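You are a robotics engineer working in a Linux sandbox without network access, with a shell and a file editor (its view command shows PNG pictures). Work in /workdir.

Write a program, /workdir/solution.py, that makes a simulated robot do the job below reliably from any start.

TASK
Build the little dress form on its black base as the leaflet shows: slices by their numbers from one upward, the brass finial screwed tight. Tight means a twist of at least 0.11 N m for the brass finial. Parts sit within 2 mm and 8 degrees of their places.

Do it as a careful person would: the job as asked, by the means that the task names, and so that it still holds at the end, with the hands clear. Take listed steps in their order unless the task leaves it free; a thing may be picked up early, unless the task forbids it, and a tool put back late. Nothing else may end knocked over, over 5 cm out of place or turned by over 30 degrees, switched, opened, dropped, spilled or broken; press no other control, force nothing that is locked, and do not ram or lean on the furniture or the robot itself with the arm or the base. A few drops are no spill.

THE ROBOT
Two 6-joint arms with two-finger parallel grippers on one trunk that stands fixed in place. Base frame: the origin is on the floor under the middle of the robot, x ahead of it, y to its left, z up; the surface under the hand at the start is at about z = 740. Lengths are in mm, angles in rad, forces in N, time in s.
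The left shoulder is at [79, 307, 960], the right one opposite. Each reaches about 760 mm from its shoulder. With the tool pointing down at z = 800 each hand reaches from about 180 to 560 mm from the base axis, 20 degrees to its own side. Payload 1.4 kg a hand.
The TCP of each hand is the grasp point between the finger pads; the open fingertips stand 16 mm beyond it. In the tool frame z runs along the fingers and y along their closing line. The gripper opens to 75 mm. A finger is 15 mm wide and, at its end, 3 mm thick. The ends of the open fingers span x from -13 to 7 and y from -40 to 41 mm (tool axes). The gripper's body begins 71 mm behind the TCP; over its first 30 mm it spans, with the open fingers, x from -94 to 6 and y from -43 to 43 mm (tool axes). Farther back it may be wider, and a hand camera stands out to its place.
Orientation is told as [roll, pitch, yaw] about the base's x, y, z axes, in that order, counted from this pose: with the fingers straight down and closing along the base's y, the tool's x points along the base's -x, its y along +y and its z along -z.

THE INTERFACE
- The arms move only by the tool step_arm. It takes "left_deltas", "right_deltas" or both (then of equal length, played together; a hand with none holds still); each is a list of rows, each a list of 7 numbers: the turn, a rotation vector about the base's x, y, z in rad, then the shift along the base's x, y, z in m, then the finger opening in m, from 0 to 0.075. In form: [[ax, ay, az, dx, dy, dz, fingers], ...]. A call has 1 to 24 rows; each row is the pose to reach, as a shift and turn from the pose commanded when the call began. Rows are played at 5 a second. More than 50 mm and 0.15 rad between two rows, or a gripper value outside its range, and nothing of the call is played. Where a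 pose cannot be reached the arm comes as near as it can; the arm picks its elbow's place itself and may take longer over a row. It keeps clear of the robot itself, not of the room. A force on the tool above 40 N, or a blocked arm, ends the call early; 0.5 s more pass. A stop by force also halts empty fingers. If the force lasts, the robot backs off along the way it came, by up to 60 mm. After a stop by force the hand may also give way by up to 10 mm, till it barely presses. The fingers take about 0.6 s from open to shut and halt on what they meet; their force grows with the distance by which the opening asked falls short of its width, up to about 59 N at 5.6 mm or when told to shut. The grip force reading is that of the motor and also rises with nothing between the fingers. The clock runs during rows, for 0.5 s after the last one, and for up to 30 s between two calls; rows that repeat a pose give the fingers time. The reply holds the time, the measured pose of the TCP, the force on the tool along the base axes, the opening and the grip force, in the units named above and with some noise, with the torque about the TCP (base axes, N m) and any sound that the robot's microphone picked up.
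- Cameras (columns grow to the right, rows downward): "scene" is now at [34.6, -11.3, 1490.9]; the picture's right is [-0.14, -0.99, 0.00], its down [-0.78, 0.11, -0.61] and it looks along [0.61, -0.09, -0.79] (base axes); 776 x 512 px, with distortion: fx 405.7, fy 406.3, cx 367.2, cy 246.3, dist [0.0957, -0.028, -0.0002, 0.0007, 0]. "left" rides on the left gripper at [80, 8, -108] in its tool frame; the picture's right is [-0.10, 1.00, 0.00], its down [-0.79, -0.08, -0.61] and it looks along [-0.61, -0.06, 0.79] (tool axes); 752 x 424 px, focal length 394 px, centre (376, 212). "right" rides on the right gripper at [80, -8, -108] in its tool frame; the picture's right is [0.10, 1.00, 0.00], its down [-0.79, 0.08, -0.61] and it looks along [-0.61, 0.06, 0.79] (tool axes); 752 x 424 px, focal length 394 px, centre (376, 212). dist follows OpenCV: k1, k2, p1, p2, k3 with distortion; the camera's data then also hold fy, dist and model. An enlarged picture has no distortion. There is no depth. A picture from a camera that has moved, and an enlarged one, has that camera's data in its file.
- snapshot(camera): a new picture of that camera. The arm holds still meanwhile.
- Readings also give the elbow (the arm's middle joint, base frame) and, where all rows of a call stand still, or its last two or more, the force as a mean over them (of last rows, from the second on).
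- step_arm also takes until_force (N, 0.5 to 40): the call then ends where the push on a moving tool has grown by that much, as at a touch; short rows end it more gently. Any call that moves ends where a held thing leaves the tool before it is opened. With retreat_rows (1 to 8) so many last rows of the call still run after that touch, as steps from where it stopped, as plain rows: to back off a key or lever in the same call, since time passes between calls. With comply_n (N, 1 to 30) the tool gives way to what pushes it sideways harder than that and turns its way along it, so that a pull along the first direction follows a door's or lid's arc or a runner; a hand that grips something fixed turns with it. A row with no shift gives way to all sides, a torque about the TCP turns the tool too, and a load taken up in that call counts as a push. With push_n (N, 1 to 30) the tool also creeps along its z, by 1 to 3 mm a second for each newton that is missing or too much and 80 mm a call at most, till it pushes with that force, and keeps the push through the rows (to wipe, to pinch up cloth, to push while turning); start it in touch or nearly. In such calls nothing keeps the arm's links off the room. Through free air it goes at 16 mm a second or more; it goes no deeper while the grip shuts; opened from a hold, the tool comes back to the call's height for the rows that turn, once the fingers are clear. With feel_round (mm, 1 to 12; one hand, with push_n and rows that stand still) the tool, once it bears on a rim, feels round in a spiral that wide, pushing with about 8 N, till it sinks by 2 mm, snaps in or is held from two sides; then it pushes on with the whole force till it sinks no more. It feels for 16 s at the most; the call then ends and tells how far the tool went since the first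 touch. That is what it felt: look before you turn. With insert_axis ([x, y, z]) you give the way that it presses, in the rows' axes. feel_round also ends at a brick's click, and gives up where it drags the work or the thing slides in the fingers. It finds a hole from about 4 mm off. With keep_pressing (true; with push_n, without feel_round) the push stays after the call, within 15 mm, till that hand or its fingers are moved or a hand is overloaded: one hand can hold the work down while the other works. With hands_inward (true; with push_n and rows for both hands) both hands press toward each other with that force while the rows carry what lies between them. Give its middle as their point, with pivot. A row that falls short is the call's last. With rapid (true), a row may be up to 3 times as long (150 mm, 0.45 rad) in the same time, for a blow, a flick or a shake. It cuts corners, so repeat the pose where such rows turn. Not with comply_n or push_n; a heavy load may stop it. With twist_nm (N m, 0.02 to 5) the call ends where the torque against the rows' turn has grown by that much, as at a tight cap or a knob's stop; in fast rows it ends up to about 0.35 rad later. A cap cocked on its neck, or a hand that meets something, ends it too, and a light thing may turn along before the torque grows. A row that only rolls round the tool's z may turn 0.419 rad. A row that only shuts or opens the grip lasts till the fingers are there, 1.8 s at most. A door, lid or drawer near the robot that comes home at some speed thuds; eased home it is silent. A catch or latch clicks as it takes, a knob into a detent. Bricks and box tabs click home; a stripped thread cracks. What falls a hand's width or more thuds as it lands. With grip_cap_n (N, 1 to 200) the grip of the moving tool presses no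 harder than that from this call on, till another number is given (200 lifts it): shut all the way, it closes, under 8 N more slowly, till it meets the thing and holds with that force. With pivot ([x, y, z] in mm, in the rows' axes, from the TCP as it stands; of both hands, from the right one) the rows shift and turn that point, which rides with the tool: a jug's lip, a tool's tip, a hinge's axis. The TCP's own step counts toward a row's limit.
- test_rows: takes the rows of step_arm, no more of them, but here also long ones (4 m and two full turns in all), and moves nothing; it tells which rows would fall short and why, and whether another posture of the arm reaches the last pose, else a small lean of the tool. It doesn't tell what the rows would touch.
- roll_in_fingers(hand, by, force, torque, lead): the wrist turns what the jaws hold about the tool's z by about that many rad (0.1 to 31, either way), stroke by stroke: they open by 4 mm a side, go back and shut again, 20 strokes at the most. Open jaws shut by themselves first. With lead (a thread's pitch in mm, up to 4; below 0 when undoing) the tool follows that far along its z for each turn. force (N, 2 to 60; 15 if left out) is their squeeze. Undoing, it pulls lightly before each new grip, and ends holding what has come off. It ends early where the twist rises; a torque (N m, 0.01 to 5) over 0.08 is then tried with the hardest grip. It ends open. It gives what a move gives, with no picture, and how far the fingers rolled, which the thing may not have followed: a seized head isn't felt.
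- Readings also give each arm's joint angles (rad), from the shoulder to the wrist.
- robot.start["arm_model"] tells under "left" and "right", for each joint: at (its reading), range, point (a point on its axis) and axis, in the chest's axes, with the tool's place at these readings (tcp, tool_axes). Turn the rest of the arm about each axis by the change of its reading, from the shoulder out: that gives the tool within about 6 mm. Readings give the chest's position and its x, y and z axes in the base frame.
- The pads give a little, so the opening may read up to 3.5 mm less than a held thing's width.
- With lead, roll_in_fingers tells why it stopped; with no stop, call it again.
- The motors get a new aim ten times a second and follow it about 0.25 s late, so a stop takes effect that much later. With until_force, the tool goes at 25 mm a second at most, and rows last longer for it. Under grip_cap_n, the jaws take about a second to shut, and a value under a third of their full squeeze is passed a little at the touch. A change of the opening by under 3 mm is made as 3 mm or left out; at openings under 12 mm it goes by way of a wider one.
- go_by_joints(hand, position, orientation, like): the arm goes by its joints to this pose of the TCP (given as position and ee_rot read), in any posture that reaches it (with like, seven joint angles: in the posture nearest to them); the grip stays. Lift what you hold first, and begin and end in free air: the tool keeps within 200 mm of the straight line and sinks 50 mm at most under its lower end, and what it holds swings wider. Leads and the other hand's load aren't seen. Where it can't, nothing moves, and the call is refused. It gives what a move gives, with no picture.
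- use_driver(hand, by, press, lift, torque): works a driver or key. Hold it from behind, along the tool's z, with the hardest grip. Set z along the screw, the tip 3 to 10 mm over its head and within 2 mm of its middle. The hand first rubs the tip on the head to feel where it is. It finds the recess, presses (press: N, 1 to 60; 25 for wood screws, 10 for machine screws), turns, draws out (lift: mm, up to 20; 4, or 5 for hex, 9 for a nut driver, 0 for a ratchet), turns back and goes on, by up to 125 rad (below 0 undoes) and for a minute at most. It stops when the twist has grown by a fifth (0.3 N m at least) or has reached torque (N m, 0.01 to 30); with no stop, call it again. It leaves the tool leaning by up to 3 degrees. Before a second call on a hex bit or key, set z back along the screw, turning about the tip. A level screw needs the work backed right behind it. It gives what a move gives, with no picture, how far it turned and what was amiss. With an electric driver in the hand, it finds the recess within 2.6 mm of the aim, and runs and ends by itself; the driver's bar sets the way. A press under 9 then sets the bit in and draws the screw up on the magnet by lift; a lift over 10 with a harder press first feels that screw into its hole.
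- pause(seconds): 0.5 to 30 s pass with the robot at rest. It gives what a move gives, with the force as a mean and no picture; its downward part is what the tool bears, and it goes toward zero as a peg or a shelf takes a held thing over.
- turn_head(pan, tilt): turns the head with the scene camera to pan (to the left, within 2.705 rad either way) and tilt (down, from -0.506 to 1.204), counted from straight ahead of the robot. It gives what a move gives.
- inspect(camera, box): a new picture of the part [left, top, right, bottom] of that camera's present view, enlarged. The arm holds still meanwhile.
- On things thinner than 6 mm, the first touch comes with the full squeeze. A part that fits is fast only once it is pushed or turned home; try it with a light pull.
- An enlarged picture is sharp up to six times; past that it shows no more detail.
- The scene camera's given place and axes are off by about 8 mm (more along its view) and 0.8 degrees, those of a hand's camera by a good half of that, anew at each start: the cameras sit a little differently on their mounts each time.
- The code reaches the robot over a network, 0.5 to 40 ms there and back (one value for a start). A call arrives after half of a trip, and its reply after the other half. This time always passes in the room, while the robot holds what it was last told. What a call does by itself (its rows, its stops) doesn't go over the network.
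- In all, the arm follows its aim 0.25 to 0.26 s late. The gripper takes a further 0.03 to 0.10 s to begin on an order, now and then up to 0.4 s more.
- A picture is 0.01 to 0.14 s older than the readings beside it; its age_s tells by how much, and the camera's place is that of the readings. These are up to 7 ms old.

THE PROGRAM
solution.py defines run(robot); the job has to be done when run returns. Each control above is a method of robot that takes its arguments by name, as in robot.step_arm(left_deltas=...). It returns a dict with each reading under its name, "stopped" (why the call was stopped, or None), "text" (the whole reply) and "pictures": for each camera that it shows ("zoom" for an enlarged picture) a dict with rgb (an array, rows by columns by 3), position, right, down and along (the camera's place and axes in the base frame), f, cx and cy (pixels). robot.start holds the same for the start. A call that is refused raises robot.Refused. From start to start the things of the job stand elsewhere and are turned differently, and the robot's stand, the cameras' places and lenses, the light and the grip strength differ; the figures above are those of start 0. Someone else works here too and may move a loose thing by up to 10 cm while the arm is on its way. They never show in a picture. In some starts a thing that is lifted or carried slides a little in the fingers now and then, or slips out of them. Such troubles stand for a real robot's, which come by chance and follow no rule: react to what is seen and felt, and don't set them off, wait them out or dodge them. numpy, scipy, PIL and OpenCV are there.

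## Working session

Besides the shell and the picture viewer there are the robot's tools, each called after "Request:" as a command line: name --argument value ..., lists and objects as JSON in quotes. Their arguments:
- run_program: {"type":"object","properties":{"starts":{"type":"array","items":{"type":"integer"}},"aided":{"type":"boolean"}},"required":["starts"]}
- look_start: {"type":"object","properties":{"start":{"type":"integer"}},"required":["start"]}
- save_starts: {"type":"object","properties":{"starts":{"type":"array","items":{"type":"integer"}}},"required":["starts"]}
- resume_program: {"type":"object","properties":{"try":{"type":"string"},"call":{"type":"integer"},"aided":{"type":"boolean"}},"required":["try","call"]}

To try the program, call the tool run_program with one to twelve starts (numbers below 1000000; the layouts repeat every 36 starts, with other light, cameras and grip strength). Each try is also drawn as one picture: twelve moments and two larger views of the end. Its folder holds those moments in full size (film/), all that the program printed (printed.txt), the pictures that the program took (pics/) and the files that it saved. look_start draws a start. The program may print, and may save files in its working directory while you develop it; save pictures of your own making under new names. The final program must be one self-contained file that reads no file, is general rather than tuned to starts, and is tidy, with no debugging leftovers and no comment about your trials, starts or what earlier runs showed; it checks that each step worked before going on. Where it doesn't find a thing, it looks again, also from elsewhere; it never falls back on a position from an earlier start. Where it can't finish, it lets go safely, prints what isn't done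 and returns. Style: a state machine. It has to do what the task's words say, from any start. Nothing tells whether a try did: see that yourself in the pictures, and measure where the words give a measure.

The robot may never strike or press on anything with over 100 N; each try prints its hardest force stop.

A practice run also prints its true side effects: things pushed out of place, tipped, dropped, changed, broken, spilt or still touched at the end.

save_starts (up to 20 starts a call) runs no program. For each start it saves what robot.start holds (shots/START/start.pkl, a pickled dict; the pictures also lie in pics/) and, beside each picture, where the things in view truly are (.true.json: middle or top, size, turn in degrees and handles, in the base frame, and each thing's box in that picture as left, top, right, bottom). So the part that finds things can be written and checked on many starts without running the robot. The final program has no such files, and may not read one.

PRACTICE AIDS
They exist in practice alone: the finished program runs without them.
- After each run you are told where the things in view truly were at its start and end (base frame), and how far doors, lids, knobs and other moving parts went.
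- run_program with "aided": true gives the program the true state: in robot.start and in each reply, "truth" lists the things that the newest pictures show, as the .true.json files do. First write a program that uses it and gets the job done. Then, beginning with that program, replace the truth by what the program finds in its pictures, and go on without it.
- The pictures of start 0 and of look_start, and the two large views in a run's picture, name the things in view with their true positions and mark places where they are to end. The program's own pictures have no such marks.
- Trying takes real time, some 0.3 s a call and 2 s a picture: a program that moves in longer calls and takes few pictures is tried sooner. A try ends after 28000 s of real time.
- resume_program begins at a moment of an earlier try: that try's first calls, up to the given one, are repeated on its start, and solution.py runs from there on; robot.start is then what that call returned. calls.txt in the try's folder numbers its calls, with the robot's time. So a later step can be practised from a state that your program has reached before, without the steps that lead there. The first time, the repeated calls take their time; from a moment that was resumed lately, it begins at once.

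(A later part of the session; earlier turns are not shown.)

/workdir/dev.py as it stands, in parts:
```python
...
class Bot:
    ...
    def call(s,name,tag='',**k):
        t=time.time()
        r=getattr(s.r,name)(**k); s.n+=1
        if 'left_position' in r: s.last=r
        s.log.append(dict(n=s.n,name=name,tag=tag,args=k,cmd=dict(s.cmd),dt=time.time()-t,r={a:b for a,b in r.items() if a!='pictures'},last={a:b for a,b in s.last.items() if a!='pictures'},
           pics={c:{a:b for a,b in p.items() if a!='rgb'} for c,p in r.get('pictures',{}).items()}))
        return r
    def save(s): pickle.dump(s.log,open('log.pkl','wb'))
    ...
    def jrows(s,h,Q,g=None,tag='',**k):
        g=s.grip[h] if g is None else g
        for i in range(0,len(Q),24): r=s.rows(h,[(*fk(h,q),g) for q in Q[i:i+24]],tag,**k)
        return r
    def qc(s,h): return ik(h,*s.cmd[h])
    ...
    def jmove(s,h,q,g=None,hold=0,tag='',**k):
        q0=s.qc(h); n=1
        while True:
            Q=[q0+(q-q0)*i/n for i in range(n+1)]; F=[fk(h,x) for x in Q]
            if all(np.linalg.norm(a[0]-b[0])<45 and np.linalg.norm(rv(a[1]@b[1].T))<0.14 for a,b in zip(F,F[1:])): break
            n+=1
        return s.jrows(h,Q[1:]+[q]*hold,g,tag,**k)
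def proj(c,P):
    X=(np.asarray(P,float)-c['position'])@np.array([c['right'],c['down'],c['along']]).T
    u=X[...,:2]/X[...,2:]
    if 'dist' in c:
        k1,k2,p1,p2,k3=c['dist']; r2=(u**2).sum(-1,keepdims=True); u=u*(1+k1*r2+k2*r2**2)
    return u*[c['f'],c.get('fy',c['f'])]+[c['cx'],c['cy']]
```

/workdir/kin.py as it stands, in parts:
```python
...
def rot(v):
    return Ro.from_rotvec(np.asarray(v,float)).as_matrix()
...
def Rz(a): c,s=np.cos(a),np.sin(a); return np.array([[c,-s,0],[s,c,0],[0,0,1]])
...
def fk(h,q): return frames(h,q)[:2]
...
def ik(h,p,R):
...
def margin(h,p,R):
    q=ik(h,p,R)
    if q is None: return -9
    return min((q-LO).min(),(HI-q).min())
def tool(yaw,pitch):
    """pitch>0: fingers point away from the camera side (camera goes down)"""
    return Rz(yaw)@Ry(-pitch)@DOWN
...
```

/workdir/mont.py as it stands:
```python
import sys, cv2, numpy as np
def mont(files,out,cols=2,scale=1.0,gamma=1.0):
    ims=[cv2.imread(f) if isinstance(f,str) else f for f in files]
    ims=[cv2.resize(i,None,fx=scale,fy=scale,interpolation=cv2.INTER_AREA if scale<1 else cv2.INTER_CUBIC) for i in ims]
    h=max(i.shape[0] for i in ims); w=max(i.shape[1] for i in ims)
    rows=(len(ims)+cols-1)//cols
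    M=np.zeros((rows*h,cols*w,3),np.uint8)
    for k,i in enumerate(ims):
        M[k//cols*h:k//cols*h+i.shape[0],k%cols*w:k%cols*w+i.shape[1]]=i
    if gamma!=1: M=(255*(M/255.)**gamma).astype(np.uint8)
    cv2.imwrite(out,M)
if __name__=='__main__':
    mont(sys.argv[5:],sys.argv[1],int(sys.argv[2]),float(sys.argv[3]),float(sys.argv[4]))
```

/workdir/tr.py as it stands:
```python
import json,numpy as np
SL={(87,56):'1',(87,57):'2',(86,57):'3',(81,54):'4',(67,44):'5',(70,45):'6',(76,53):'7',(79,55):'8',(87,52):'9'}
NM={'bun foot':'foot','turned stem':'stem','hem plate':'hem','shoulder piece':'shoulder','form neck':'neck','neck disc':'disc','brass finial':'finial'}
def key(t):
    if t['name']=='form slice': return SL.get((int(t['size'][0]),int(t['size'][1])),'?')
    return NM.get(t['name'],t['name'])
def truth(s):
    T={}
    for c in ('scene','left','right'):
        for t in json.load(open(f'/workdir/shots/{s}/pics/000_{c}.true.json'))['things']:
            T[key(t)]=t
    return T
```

```bash
cd /workdir; head -40 runs/004_start0/printed.txt | cut -c1-130; ls runs/004_start0/pics | grep png | tr '\n' ' '; python3 mont.py tmp/a.png 4 0.5 0.8 runs/004_start1/pics/*zoom.png
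```

```text
right [-0.095  0.191  1.855  1.095  1.571 -0.095]
arr q-cmd [  4. -18.  -8.  20.  -7.   9.] q-t [  4. -18.  -8.  20.  -7.   9.] p [-1.4  2.9  7.7]
1 q-cmd [ -8. -27.  32. -30. -23. -18.] q-t [ -8. -27.  32. -30. -23. -18.] p [-1.1  0.8 -0.8]
   wait q-cmd [ -8. -25.  32. -27. -16. -11.] q-t [ -8. -25.  32. -27. -16. -11.] p [-1.6  0.2 -1.2]
   wait q-cmd [ -8. -25.  30. -27. -16. -11.] q-t [ -8. -25.  30. -27. -16. -11.] p [-1.5  0.2 -1.1]
   wait q-cmd [ -6. -25.  28. -27. -16. -11.] q-t [ -6. -25.  28. -27. -16. -11.] p [-0.8  0.4 -0.7]
-1 q-cmd [  6.  27. -12.  22.  22.  18.] q-t [  6.  27. -12.  22.  22.  18.] p [-2.9 -1.  -3. ]
   wait q-cmd [  6.  24. -10.  20.  17.  15.] q-t [  6.  24. -10.  20.  17.  15.] p [-2.4 -0.5 -2.9]
   wait q-cmd [  6.  24. -10.  20.  17.  13.] q-t [  6.  24. -10.  20.  17.  13.] p [-2.5 -0.5 -2.9]
   wait q-cmd [ 4. 24. -8. 19. 17. 13.] q-t [ 4. 24. -8. 19. 17. 13.] p [-2.8 -0.6 -3. ]
dith8 q-cmd [ 1.  4.  4. -2.  0. -1.] q-t [ 1.  4.  4. -2.  0. -1.] p [-0.8  0.5 -1.9]
dith14 q-cmd [-3. -3.  9. -2. -4. -3.] q-t [-3. -3.  9. -2. -4. -3.] p [-1.9  0.  -1.2]
right [ 0.072  0.275  1.541  0.638  1.425 -0.175]
arr q-cmd [ -4. -18.  19.  29.  17.   9.] q-t [ -4. -18.  19.  29.  17.   9.] p [-10.5  -4.8  -2.3]
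1 q-cmd [ -0. -24.  25. -27. -22. -17.] q-t [ -0. -24.  25. -27. -22. -17.] p [-0.7  2.   4.8]
   wait q-cmd [ -0. -24.  23. -25. -15. -10.] q-t [ -0. -24.  23. -25. -15. -10.] p [-0.4  1.7  5.3]
   wait q-cmd [ -0. -22.  21. -25. -15. -10.] q-t [ -0. -22.  21. -25. -15. -10.] p [-0.3  1.6  5.3]
   wait q-cmd [ -0. -22.  19. -25. -15. -10.] q-t [ -0. -22.  19. -25. -15. -10.] p [0.  1.8 5.6]
-1 q-cmd [  8.  32. -16.  27.  24.  14.] q-t [  8.  32. -16.  27.  24.  14.] p [ -1.5   0.3 -11.9]
   wait q-cmd [  8.  30. -14.  27.  17.   9.] q-t [  8.  30. -14.  27.  17.   9.] p [ -1.5   1.3 -11.6]
   wait q-cmd [  8.  30. -14.  27.  17.   9.] q-t [  8.  30. -14.  27.  17.   9.] p [ -1.5   1.2 -11.6]
   wait q-cmd [  7.  30. -12.  25.  17.   9.] q-t [  7.  30. -12.  25.  17.   9.] p [ -1.8   1.  -11.6]
dith8 q-cmd [-0.  3.  7.  1.  1.  0.] q-t [-0.  3.  7.  1.  1.  0.] p [-1.1 -0.4 -4. ]
dith14 q-cmd [-0.  3.  9. -1. -4. -3.] q-t [-0.  3.  9. -1. -4. -3.] p [-1.6  0.2 -4.5]
left [-0.095  0.191  1.855  1.095  1.571 -0.095]
arr q-cmd [ -1. -16. -15.  19.  14. -18.] q-t [ -1. -16. -15.  19.  14. -18.] p [0.3 3.4 8.2]
1 q-cmd [ -4. -20.  25. -25. -26. -22.] q-t [ -4. -20.  25. -25. -26. -22.] p [-0.1 -2.2 -1.2]
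   wait q-cmd [ -4. -20.  25. -22. -21. -17.] q-t [ -4. -20.  25. -22. -21. -17.] p [-1.2 -1.8 -1.1]
   wait q-cmd [ -4. -18.  25. -22. -21. -17.] q-t [ -4. -18.  25. -22. -21. -17.] p [-1.1 -1.8 -1. ]
   wait q-cmd [ -4. -18.  23. -20. -21. -17.] q-t [ -4. -18.  23. -20. -21. -17.] p [-0.6 -1.8 -0.9]
-1 q-cmd [  4.  25. -14.  22.  24.  22.] q-t [  4.  25. -14.  22.  24.  22.] p [-2.4  1.5 -2.5]
   wait q-cmd [  4.  22. -12.  15.  19.  13.] q-t [  4.  22. -12.  15.  19.  13.] p [-0.8  1.  -2. ]
   wait q-cmd [  4.  20. -12.  15.  19.  13.] q-t [  4.  20. -12.  15.  19.  13.] p [-0.9  1.  -2. ]
   wait q-cmd [  4.  20. -10.  13.  19.  13.] q-t [  4.  20. -10.  13.  19.  13.] p [-1.2  1.1 -2.1]
dith8 q-cmd [ 1. 10. -0.  1.  2. -1.] q-t [ 1. 10. -0.  1.  2. -1.] p [-0.9  0.  -2.3]
dith14 q-cmd [ 1. -6. 11. -2.  0.  2.] q-t [ 1. -6. 11. -2.  0.  2.] p [-2.  -0.4 -0.5]
left [ 0.072  0.275  1.541  0.638  1.425 -0.175]
arr q-cmd [ -4. -24.  30.  16.  18.   9.] q-t [ -4. -24.  30.  16.  18.   9.] p [-10.2   5.   -2.9]
1 q-cmd [ -2. -25.  30. -29. -25. -20.] q-t [ -2. -25.  30. -29. -25. -20.] p [-1.3 -1.8  4.5]
   wait q-cmd [ -0. -22.  26. -24. -17. -13.] q-t [ -0. -22.  26. -24. -17. -13.] p [-1.4 -1.5  3.2]
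000_left.png 000_right.png 000_scene.png 071_scene.png 072_zoom.png 073_zoom.png 074_zoom.png 075_zoom.png 076_zoom.png 077_zoom.png 078_zoom.png 079_zoom.png 080_zoom.png 081_zoom.png 082_zoom.png 083_zoom.png 084_zoom.png 085_zoom.png 086_zoom.png 087_zoom.png 
```

View /workdir/tmp/a.png

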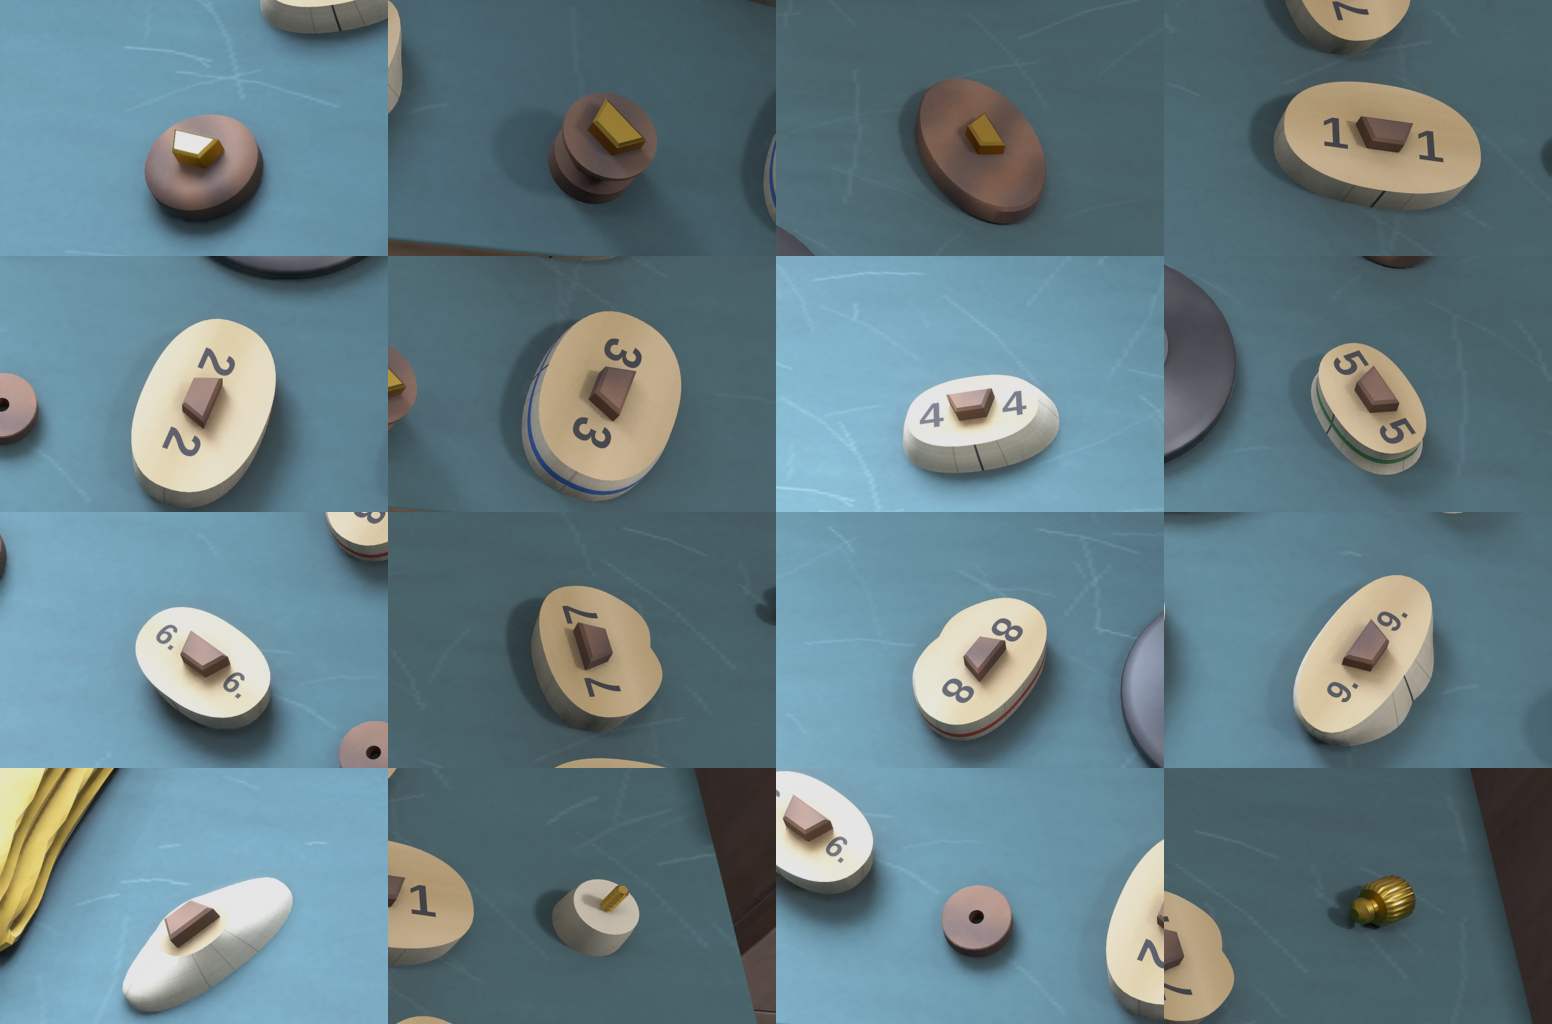

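```bash
cd /workdir; cat > ld.py <<'EOF'
import pickle,glob,cv2,numpy as np,json,os
from dev import *
from tr import key
from mont import mont
def load(run):
    L=pickle.load(open(f'{run}/log.pkl','rb'))
    files=sorted(glob.glob(f'{run}/pics/*.png'),key=lambda f:int(os.path.basename(f).split('_')[0]))
    files=[f for f in files if not os.path.basename(f).startswith('000')]
    i=0
    for e in L:
        for c,p in e['pics'].items():
            p['file']=files[i]; i+=1
            assert c in p['file'],(c,p['file'])
    return L
def img(p): return cv2.imread(p['file'])
def axes(c): return np.array([c['right'],c['down'],c['along']])
def corr(c,x):
    c=dict(c); R=rot(x[:3]); c['position']=c['position']+x[3:]
    for k in ('right','down','along'): c[k]=R@c[k]
    return c
def back(c,u,z):
    u=np.asarray(u,float); d=np.concatenate([(u-[c['cx'],c['cy']])/c['f'],np.ones(u.shape[:-1]+(1,))],-1)@axes(c)
    return c['position']+d*((z-c['position'][2])/d[...,2:])
def rect(im,c,ctr,yaw,z,half=(55,40),s=6):
    X,Y=np.meshgrid(np.arange(-half[0]*s,half[0]*s+1)/s,-np.arange(-half[1]*s,half[1]*s+1)/s)
    P=np.stack([X,Y,0*X],-1)@Rz(yaw).T+[ctr[0],ctr[1],z]
    u=proj(c,P).astype(np.float32)
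    return cv2.remap(im,u[...,0],u[...,1],cv2.INTER_CUBIC)
EOF
python3 - <<'EOF'
from ld import *
from scipy.optimize import least_squares
from scipy import ndimage as ni
out={}
for s in (0,1):
    L=[e for e in load(f'runs/004_start{s}') if e['name']=='inspect']
    obs=[]
    for e in L:
        t=e['tag'];k=key(t);c=e['pics']['zoom']
        if k not in '123456789': continue
        im=cv2.GaussianBlur(img(c),(0,0),1.5).astype(float)
        r=np.log((im[...,2]+5)/(im[...,0]+5)); v=im[...,2]
        m=(v>0.8*np.percentile(v,97))
        lab,n=ni.label(m); u=proj(c,[*t['centre'][:2],758])
        best=min((np.linalg.norm(np.array(ni.center_of_mass(lab==i))[::-1]-u),i) for i in range(1,n+1) if (lab==i).sum()>5000)[1]
        ys,xs=np.nonzero(lab==best); hull=cv2.convexHull(np.c_[xs,ys].astype(np.int32))[:,0]
        obs.append((c,hull,t))
    def res(x):
        o=[]
        for c,h,t in obs:
            P=(back(corr(c,x),h,758)-t['centre'])@Rz(np.radians(t['yaw']))
            o+=list((P[:,:2].max(0)+P[:,:2].min(0))/2)
        return np.r_[o,x[3:]/8]
    r=least_squares(res,np.zeros(6),loss='soft_l1'); print(r.x,r.fun.round(1)); out[s]=r.x
    ims=[]
    for e in L:
        t=e['tag'];c=corr(e['pics']['zoom'],r.x)
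        im=rect(img(c),c,t['centre'],np.radians(t['yaw']),t['foot_top_z'][1]-(9 if key(t) not in('disc',) else 0),(48,32),4)
        for g in range(-40,41,10):
            for gg in range(-30,31,10): cv2.circle(im,(192+g*4,128+gg*4),1,(0,0,255),-1)
        ims.append(im)
    mont(ims,f'tmp/r{s}.png',4)
pickle.dump(out,open('tmp/cc.pkl','wb'))
EOF
```

```text
[  0.021  -0.001  -0.009 -13.996   1.22   10.16 ] [-0.6  0.9  1.5  0.1 -0.3 -1.5 -0.4  0.6 -1.8 -1.5 -0.1 -0.3  0.3 -0.6  0.6  1.4  0.5  2.2 -1.7  0.2  1.3]
[  0.022  -0.012  -0.002  -0.769 -11.159  -1.166] [ 0.3 -0.1  0.7  0.6 -0.5  0.2  0.7  0.2  0.1 -0.2 -0.8 -0.6  0.2  0.2 -0.1  0.6 -0.1  2.8 -0.1 -1.4 -0.1]
```

View /workdir/tmp/r1.png

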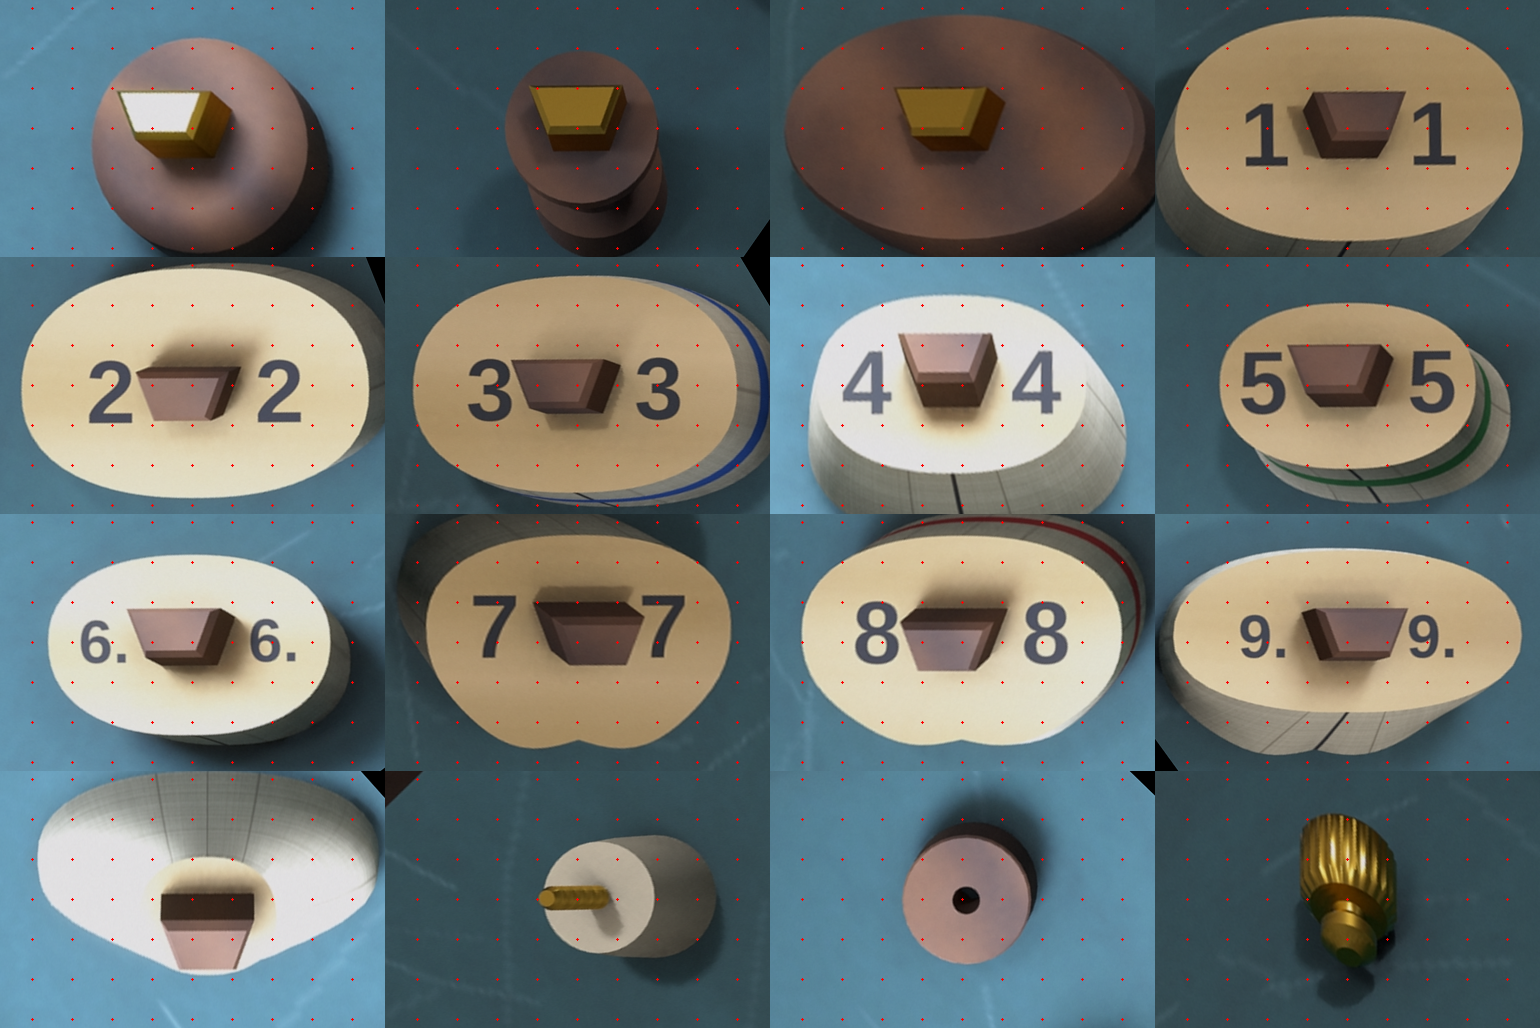

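```bash
cd /workdir; cat >> dev.py <<'EOF'
CAMP={'left':np.array([80.5,8,-108]),'right':np.array([80.5,-8,-108])}
def cam_axes(h):
    s=1 if h=='right' else -1
    al=np.array([-0.6094,0.0597*s,0.7906]); al/=np.linalg.norm(al)
    ri=np.array([0.0975*s,0.9952,0.]); ri-=al*(ri@al); ri/=np.linalg.norm(ri)
    return np.array([ri,np.cross(al,ri),al])
def handcam(h,p,R):
    A=cam_axes(h)@R.T
    return dict(position=p+R@CAMP[h],right=A[0],down=A[1],along=A[2],f=393.5,cx=376.,cy=212.)
def boxof(cam,P,rad,size=(752,424)):
    u=proj(cam,P); w=cam['f']*rad/np.linalg.norm(np.array(P)-cam['position']); hh=w*size[1]/size[0]
    w=min(w,size[0]/2);hh=min(hh,size[1]/2)
    x=np.clip(u[0],w,size[0]-w); y=np.clip(u[1],hh,size[1]-hh)
    return [int(x-w),int(y-hh),int(x+w),int(y+hh)]
EOF
cat > solution.py <<'EOF'
import sys; sys.path.insert(0,'/workdir')
from dev import *
from tr import key
def run(robot):
    b=Bot(robot); rng=np.random.default_rng(1)
    T={key(t):t for t in robot.start['truth']}
    park={h:ik(h,np.array([150,-520.*s,980]),tool(-1.1*s,0)) for h,s in (('right',1),('left',-1))}
    for h in park: b.jmove(h,park[h])
    c=b.call('snapshot',camera='scene'); cam=c['pictures']['scene']
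    for k,t in T.items():
        u=proj(cam,t['centre']); w=40
        b.call('inspect',tag=k,camera='scene',box=[int(u[0]-w),int(u[1]-w*.66),int(u[0]+w),int(u[1]+w*.66)])
    u=proj(cam,[480,cam['position'][1]+cam['along'][1]/cam['along'][0]*450,750]);w=70
    b.call('inspect',tag='base',camera='scene',box=[int(u[0]-w),int(u[1]-w*.66),int(u[0]+w),int(u[1]+w*.66)])
    for h,s in (('right',1),('left',-1)):
        poses=[]
        for k,t in T.items():
            P=np.array(t['centre'])
            if P[1]*s>60: continue
            n=0
            for it in range(600):
                R=tool(rng.uniform(-2.2,2.2),rng.uniform(-0.8,0.75)); d=rng.uniform(210,270)
                A=cam_axes(h)@R.T; v=A[2]-0.3*A[1]; v/=np.linalg.norm(v)
                p=P-d*v-R@CAMP[h]
                low=min((p+R@x)[2] for x in ([0,0,16],[95,0,-108],[-94,0,-71]))
                if low<815 or margin(h,p,R)<0.12 or p[0]>620 or abs(p[1])>560: continue
                poses.append((k,ik(h,p,R))); n+=1
                if n>=(6 if k=='neck' else 3): break
        q=b.qc(h); first=True
        while poses:
            i=int(np.argmin([np.abs(x[1]-q).max() for x in poses])); k,qt=poses.pop(i)
            if min(fk(h,q+(qt-q)*a)[0][2] for a in np.linspace(0,1,9))<830:
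                for x in (q,qt):
                    m=x.copy(); m[1]-=0.2; b.jmove(h,m)
            b.jmove(h,qt,hold=2); q=qt
            c=b.call('snapshot',tag=k,camera=h)['pictures'][h]
            b.call('inspect',tag=k,camera=h,box=boxof(c,T[k]['centre'],95 if T[k]['size'][0]>60 else 70))
            if k in ('5','8') :
                for sg in (1,-1):
                    b.jrows(h,[qt+sg*np.array([.04,.03,-.03,.03,.06,.06])]*3+[qt]*3)
                    b.call('snapshot',tag=k+'rep',camera=h)
        m=q.copy(); m[1]-=0.2; b.jmove(h,m); b.jmove(h,park[h])
    b.save()
EOF
```

```text
(no output)
```

Request:
run_program --starts '[1,7]' --aided true

```text
start 1: the program ran to its end; ended at 154 s after 214 calls; force stops 0; side effects: none; picture: runs/005_start1/film.png
truly, at the start (base frame, mm): bun foot middle [434.0, 351.0, 754.0], turned -99.0 degrees; turned stem middle [337.0, -196.0, 762.0], turned -139.0 degrees; hem plate middle [609.0, -120.0, 751.0], turned -153.0 degrees; form slice middle [449.0, -292.0, 753.0], turned -94.0 degrees; form slice middle [358.0, 37.0, 753.0], turned 164.0 degrees; form slice middle [348.0, -302.0, 753.0], turned 155.0 degrees; form slice middle [550.0, 315.0, 753.0], turned -74.0 degrees; form slice middle [478.0, -116.0, 753.0], turned -149.0 degrees; form slice middle [385.0, 213.0, 753.0], turned -121.0 degrees; form slice middle [538.0, -286.0, 753.0], turned 9.0 degrees; form slice middle [494.0, 143.0, 753.0], turned 154.0 degrees; form slice middle [361.0, -86.0, 753.0], turned -30.0 degrees; shoulder piece middle [404.0, 505.0, 753.0], turned 144.0 degrees; form neck middle [451.0, -394.0, 757.0], turned 136.0 degrees; neck disc middle [352.0, 128.0, 744.0], turned 140.0 degrees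; brass finial middle [582.0, -391.0, 750.0], turned -150.0 degrees
truly, at the end (base frame, mm): bun foot middle [434.0, 351.0, 754.0], turned -99.0 degrees; turned stem middle [337.0, -196.0, 762.0], turned -139.0 degrees; hem plate middle [609.0, -120.0, 751.0], turned -153.0 degrees; form slice middle [449.0, -292.0, 753.0], turned -94.0 degrees; form slice middle [358.0, 37.0, 753.0], turned 164.0 degrees; form slice middle [348.0, -302.0, 753.0], turned 155.0 degrees; form slice middle [550.0, 315.0, 753.0], turned -74.0 degrees; form slice middle [478.0, -116.0, 753.0], turned -149.0 degrees; form slice middle [385.0, 213.0, 753.0], turned -121.0 degrees; form slice middle [538.0, -286.0, 753.0], turned 9.0 degrees; form slice middle [494.0, 143.0, 753.0], turned 154.0 degrees; form slice middle [361.0, -86.0, 753.0], turned -30.0 degrees; shoulder piece middle [404.0, 505.0, 753.0], turned 144.0 degrees; form neck middle [451.0, -394.0, 757.0], turned 136.0 degrees; neck disc middle [352.0, 128.0, 744.0], turned 140.0 degrees; brass finial middle [582.0, -391.0, 750.0], turned -150.0 degrees

start 7: the program ran to its end; ended at 172 s after 233 calls; force stops 0; side effects: none; picture: runs/005_start7/film.png
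truly, at the start (base frame, mm): bun foot middle [305.0, 188.0, 754.0], turned 4.0 degrees; turned stem middle [457.0, -360.0, 762.0], turned -98.0 degrees; hem plate middle [516.0, -184.0, 751.0], turned 100.0 degrees; form slice middle [354.0, -450.0, 753.0], turned -136.0 degrees; form slice middle [263.0, -41.0, 753.0], turned -9.0 degrees; form slice middle [264.0, -339.0, 753.0], turned -177.0 degrees; form slice middle [599.0, 151.0, 753.0], turned 169.0 degrees; form slice middle [391.0, -204.0, 753.0], turned 178.0 degrees; form slice middle [497.0, 180.0, 753.0], turned -88.0 degrees; form slice middle [506.0, 37.0, 753.0], turned -130.0 degrees; form slice middle [263.0, -177.0, 753.0], turned 48.0 degrees; shoulder piece middle [268.0, 343.0, 753.0], turned 119.0 degrees; form neck middle [234.0, -479.0, 757.0], turned -168.0 degrees; neck disc middle [412.0, 123.0, 744.0], turned 177.0 degrees; brass finial middle [522.0, -481.0, 750.0], turned 165.0 degrees; form base middle [395.0, -90.0, 755.0], turned -90.0 degrees
truly, at the end (base frame, mm): bun foot middle [305.0, 188.0, 754.0], turned 4.0 degrees; turned stem middle [457.0, -360.0, 762.0], turned -98.0 degrees; hem plate middle [516.0, -184.0, 751.0], turned 100.0 degrees; form slice middle [354.0, -450.0, 753.0], turned -136.0 degrees; form slice middle [263.0, -41.0, 753.0], turned -9.0 degrees; form slice middle [264.0, -339.0, 753.0], turned -177.0 degrees; form slice middle [599.0, 151.0, 753.0], turned 169.0 degrees; form slice middle [391.0, -204.0, 753.0], turned 178.0 degrees; form slice middle [497.0, 180.0, 753.0], turned -88.0 degrees; form slice middle [536.0, -395.0, 753.0], turned 153.0 degrees; form slice middle [506.0, 37.0, 753.0], turned -130.0 degrees; form slice middle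 [263.0, -177.0, 753.0], turned 48.0 degrees; shoulder piece middle [268.0, 343.0, 753.0], turned 119.0 degrees; form neck middle [234.0, -479.0, 757.0], turned -168.0 degrees; neck disc middle [412.0, 123.0, 744.0], turned 177.0 degrees; brass finial middle [522.0, -481.0, 750.0], turned 165.0 degrees
```

```bash
cd /workdir; python3 - <<'EOF'
from ld import *
ims=[]
for s in (1,7):
    L=load(f'runs/005_start{s}')
    for e in L:
        if e['name']=='inspect' and e['args']['camera']!='scene' and e['tag']=='neck': ims.append(img(e['pics']['zoom']))
mont(ims,'tmp/a.png',3,0.68,0.8)
EOF
```

```text
(no output)
```

View /workdir/tmp/a.png

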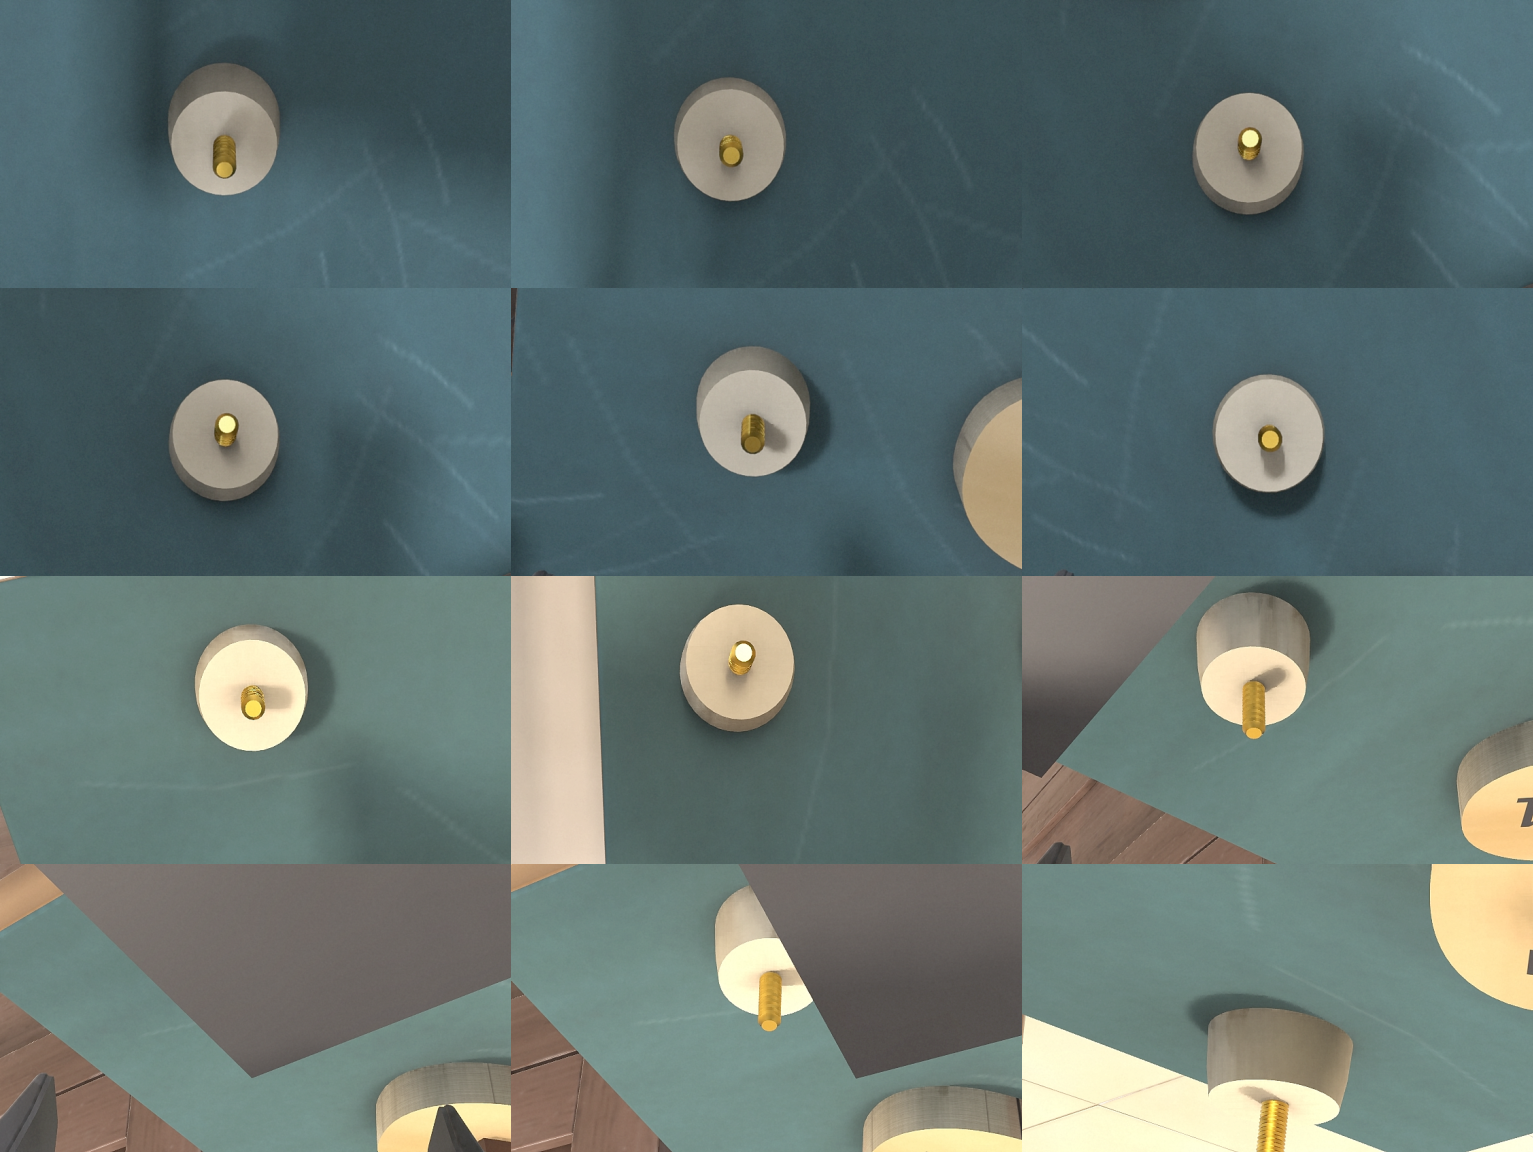

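```bash
cd /workdir; python3 - <<'EOF'
from ld import *
from tr import truth
ims=[];C={}
for s in (1,7):
    L=load(f'runs/005_start{s}');T=truth(s)
    for e in L:
        if e['name']=='inspect' and e['args']['camera']!='scene':
            c=e['pics']['zoom'];v=c['position']-T[e['tag']]['centre']
            C.setdefault(e['tag'],[]).append((v[2]/np.linalg.norm(v),c['file']))
for k in ('foot','stem','hem','shoulder','disc','finial'):
    for a,f in sorted(C[k])[:2]:
        ims.append(cv2.imread(f)); print(k,np.degrees(np.arcsin(a)))
mont(ims,'tmp/a.png',3,0.68,0.8)
EOF
```

```text
foot 58.53105640390495
foot 60.223108449704156
stem 28.710345147484762
stem 31.33006972006313
hem 30.00748718639529
hem 37.32838152012106
shoulder 30.323983562204294
shoulder 31.667643193935422
disc 30.10784996330884
disc 40.32383549131417
finial 53.93441697727317
finial 54.25299924362286
```

View /workdir/tmp/a.png

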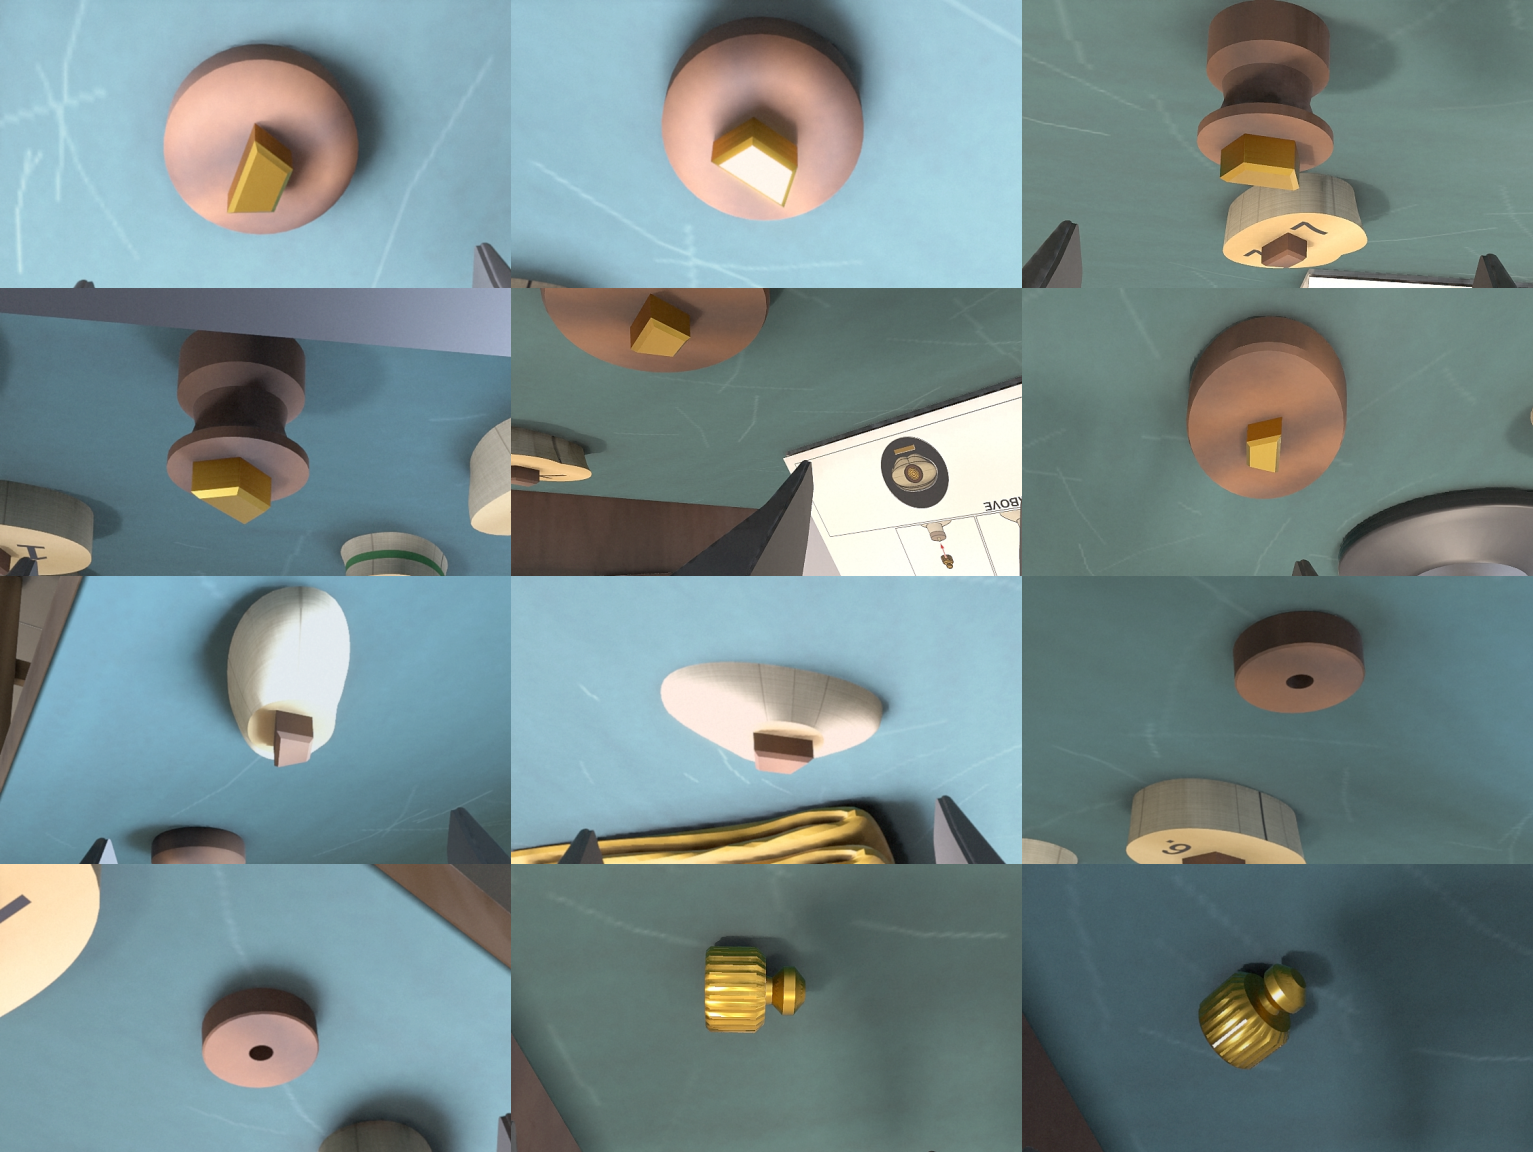

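```bash
cd /workdir; ls . runs
```

```text
.:
__pycache__
dev.py
kin.py
ld.py
mont.py
pics
runs
shots
solution.py
start0
tmp
tr.py

runs:
002_start0
003_start0
004_start0
004_start1
005_start1
005_start7
```

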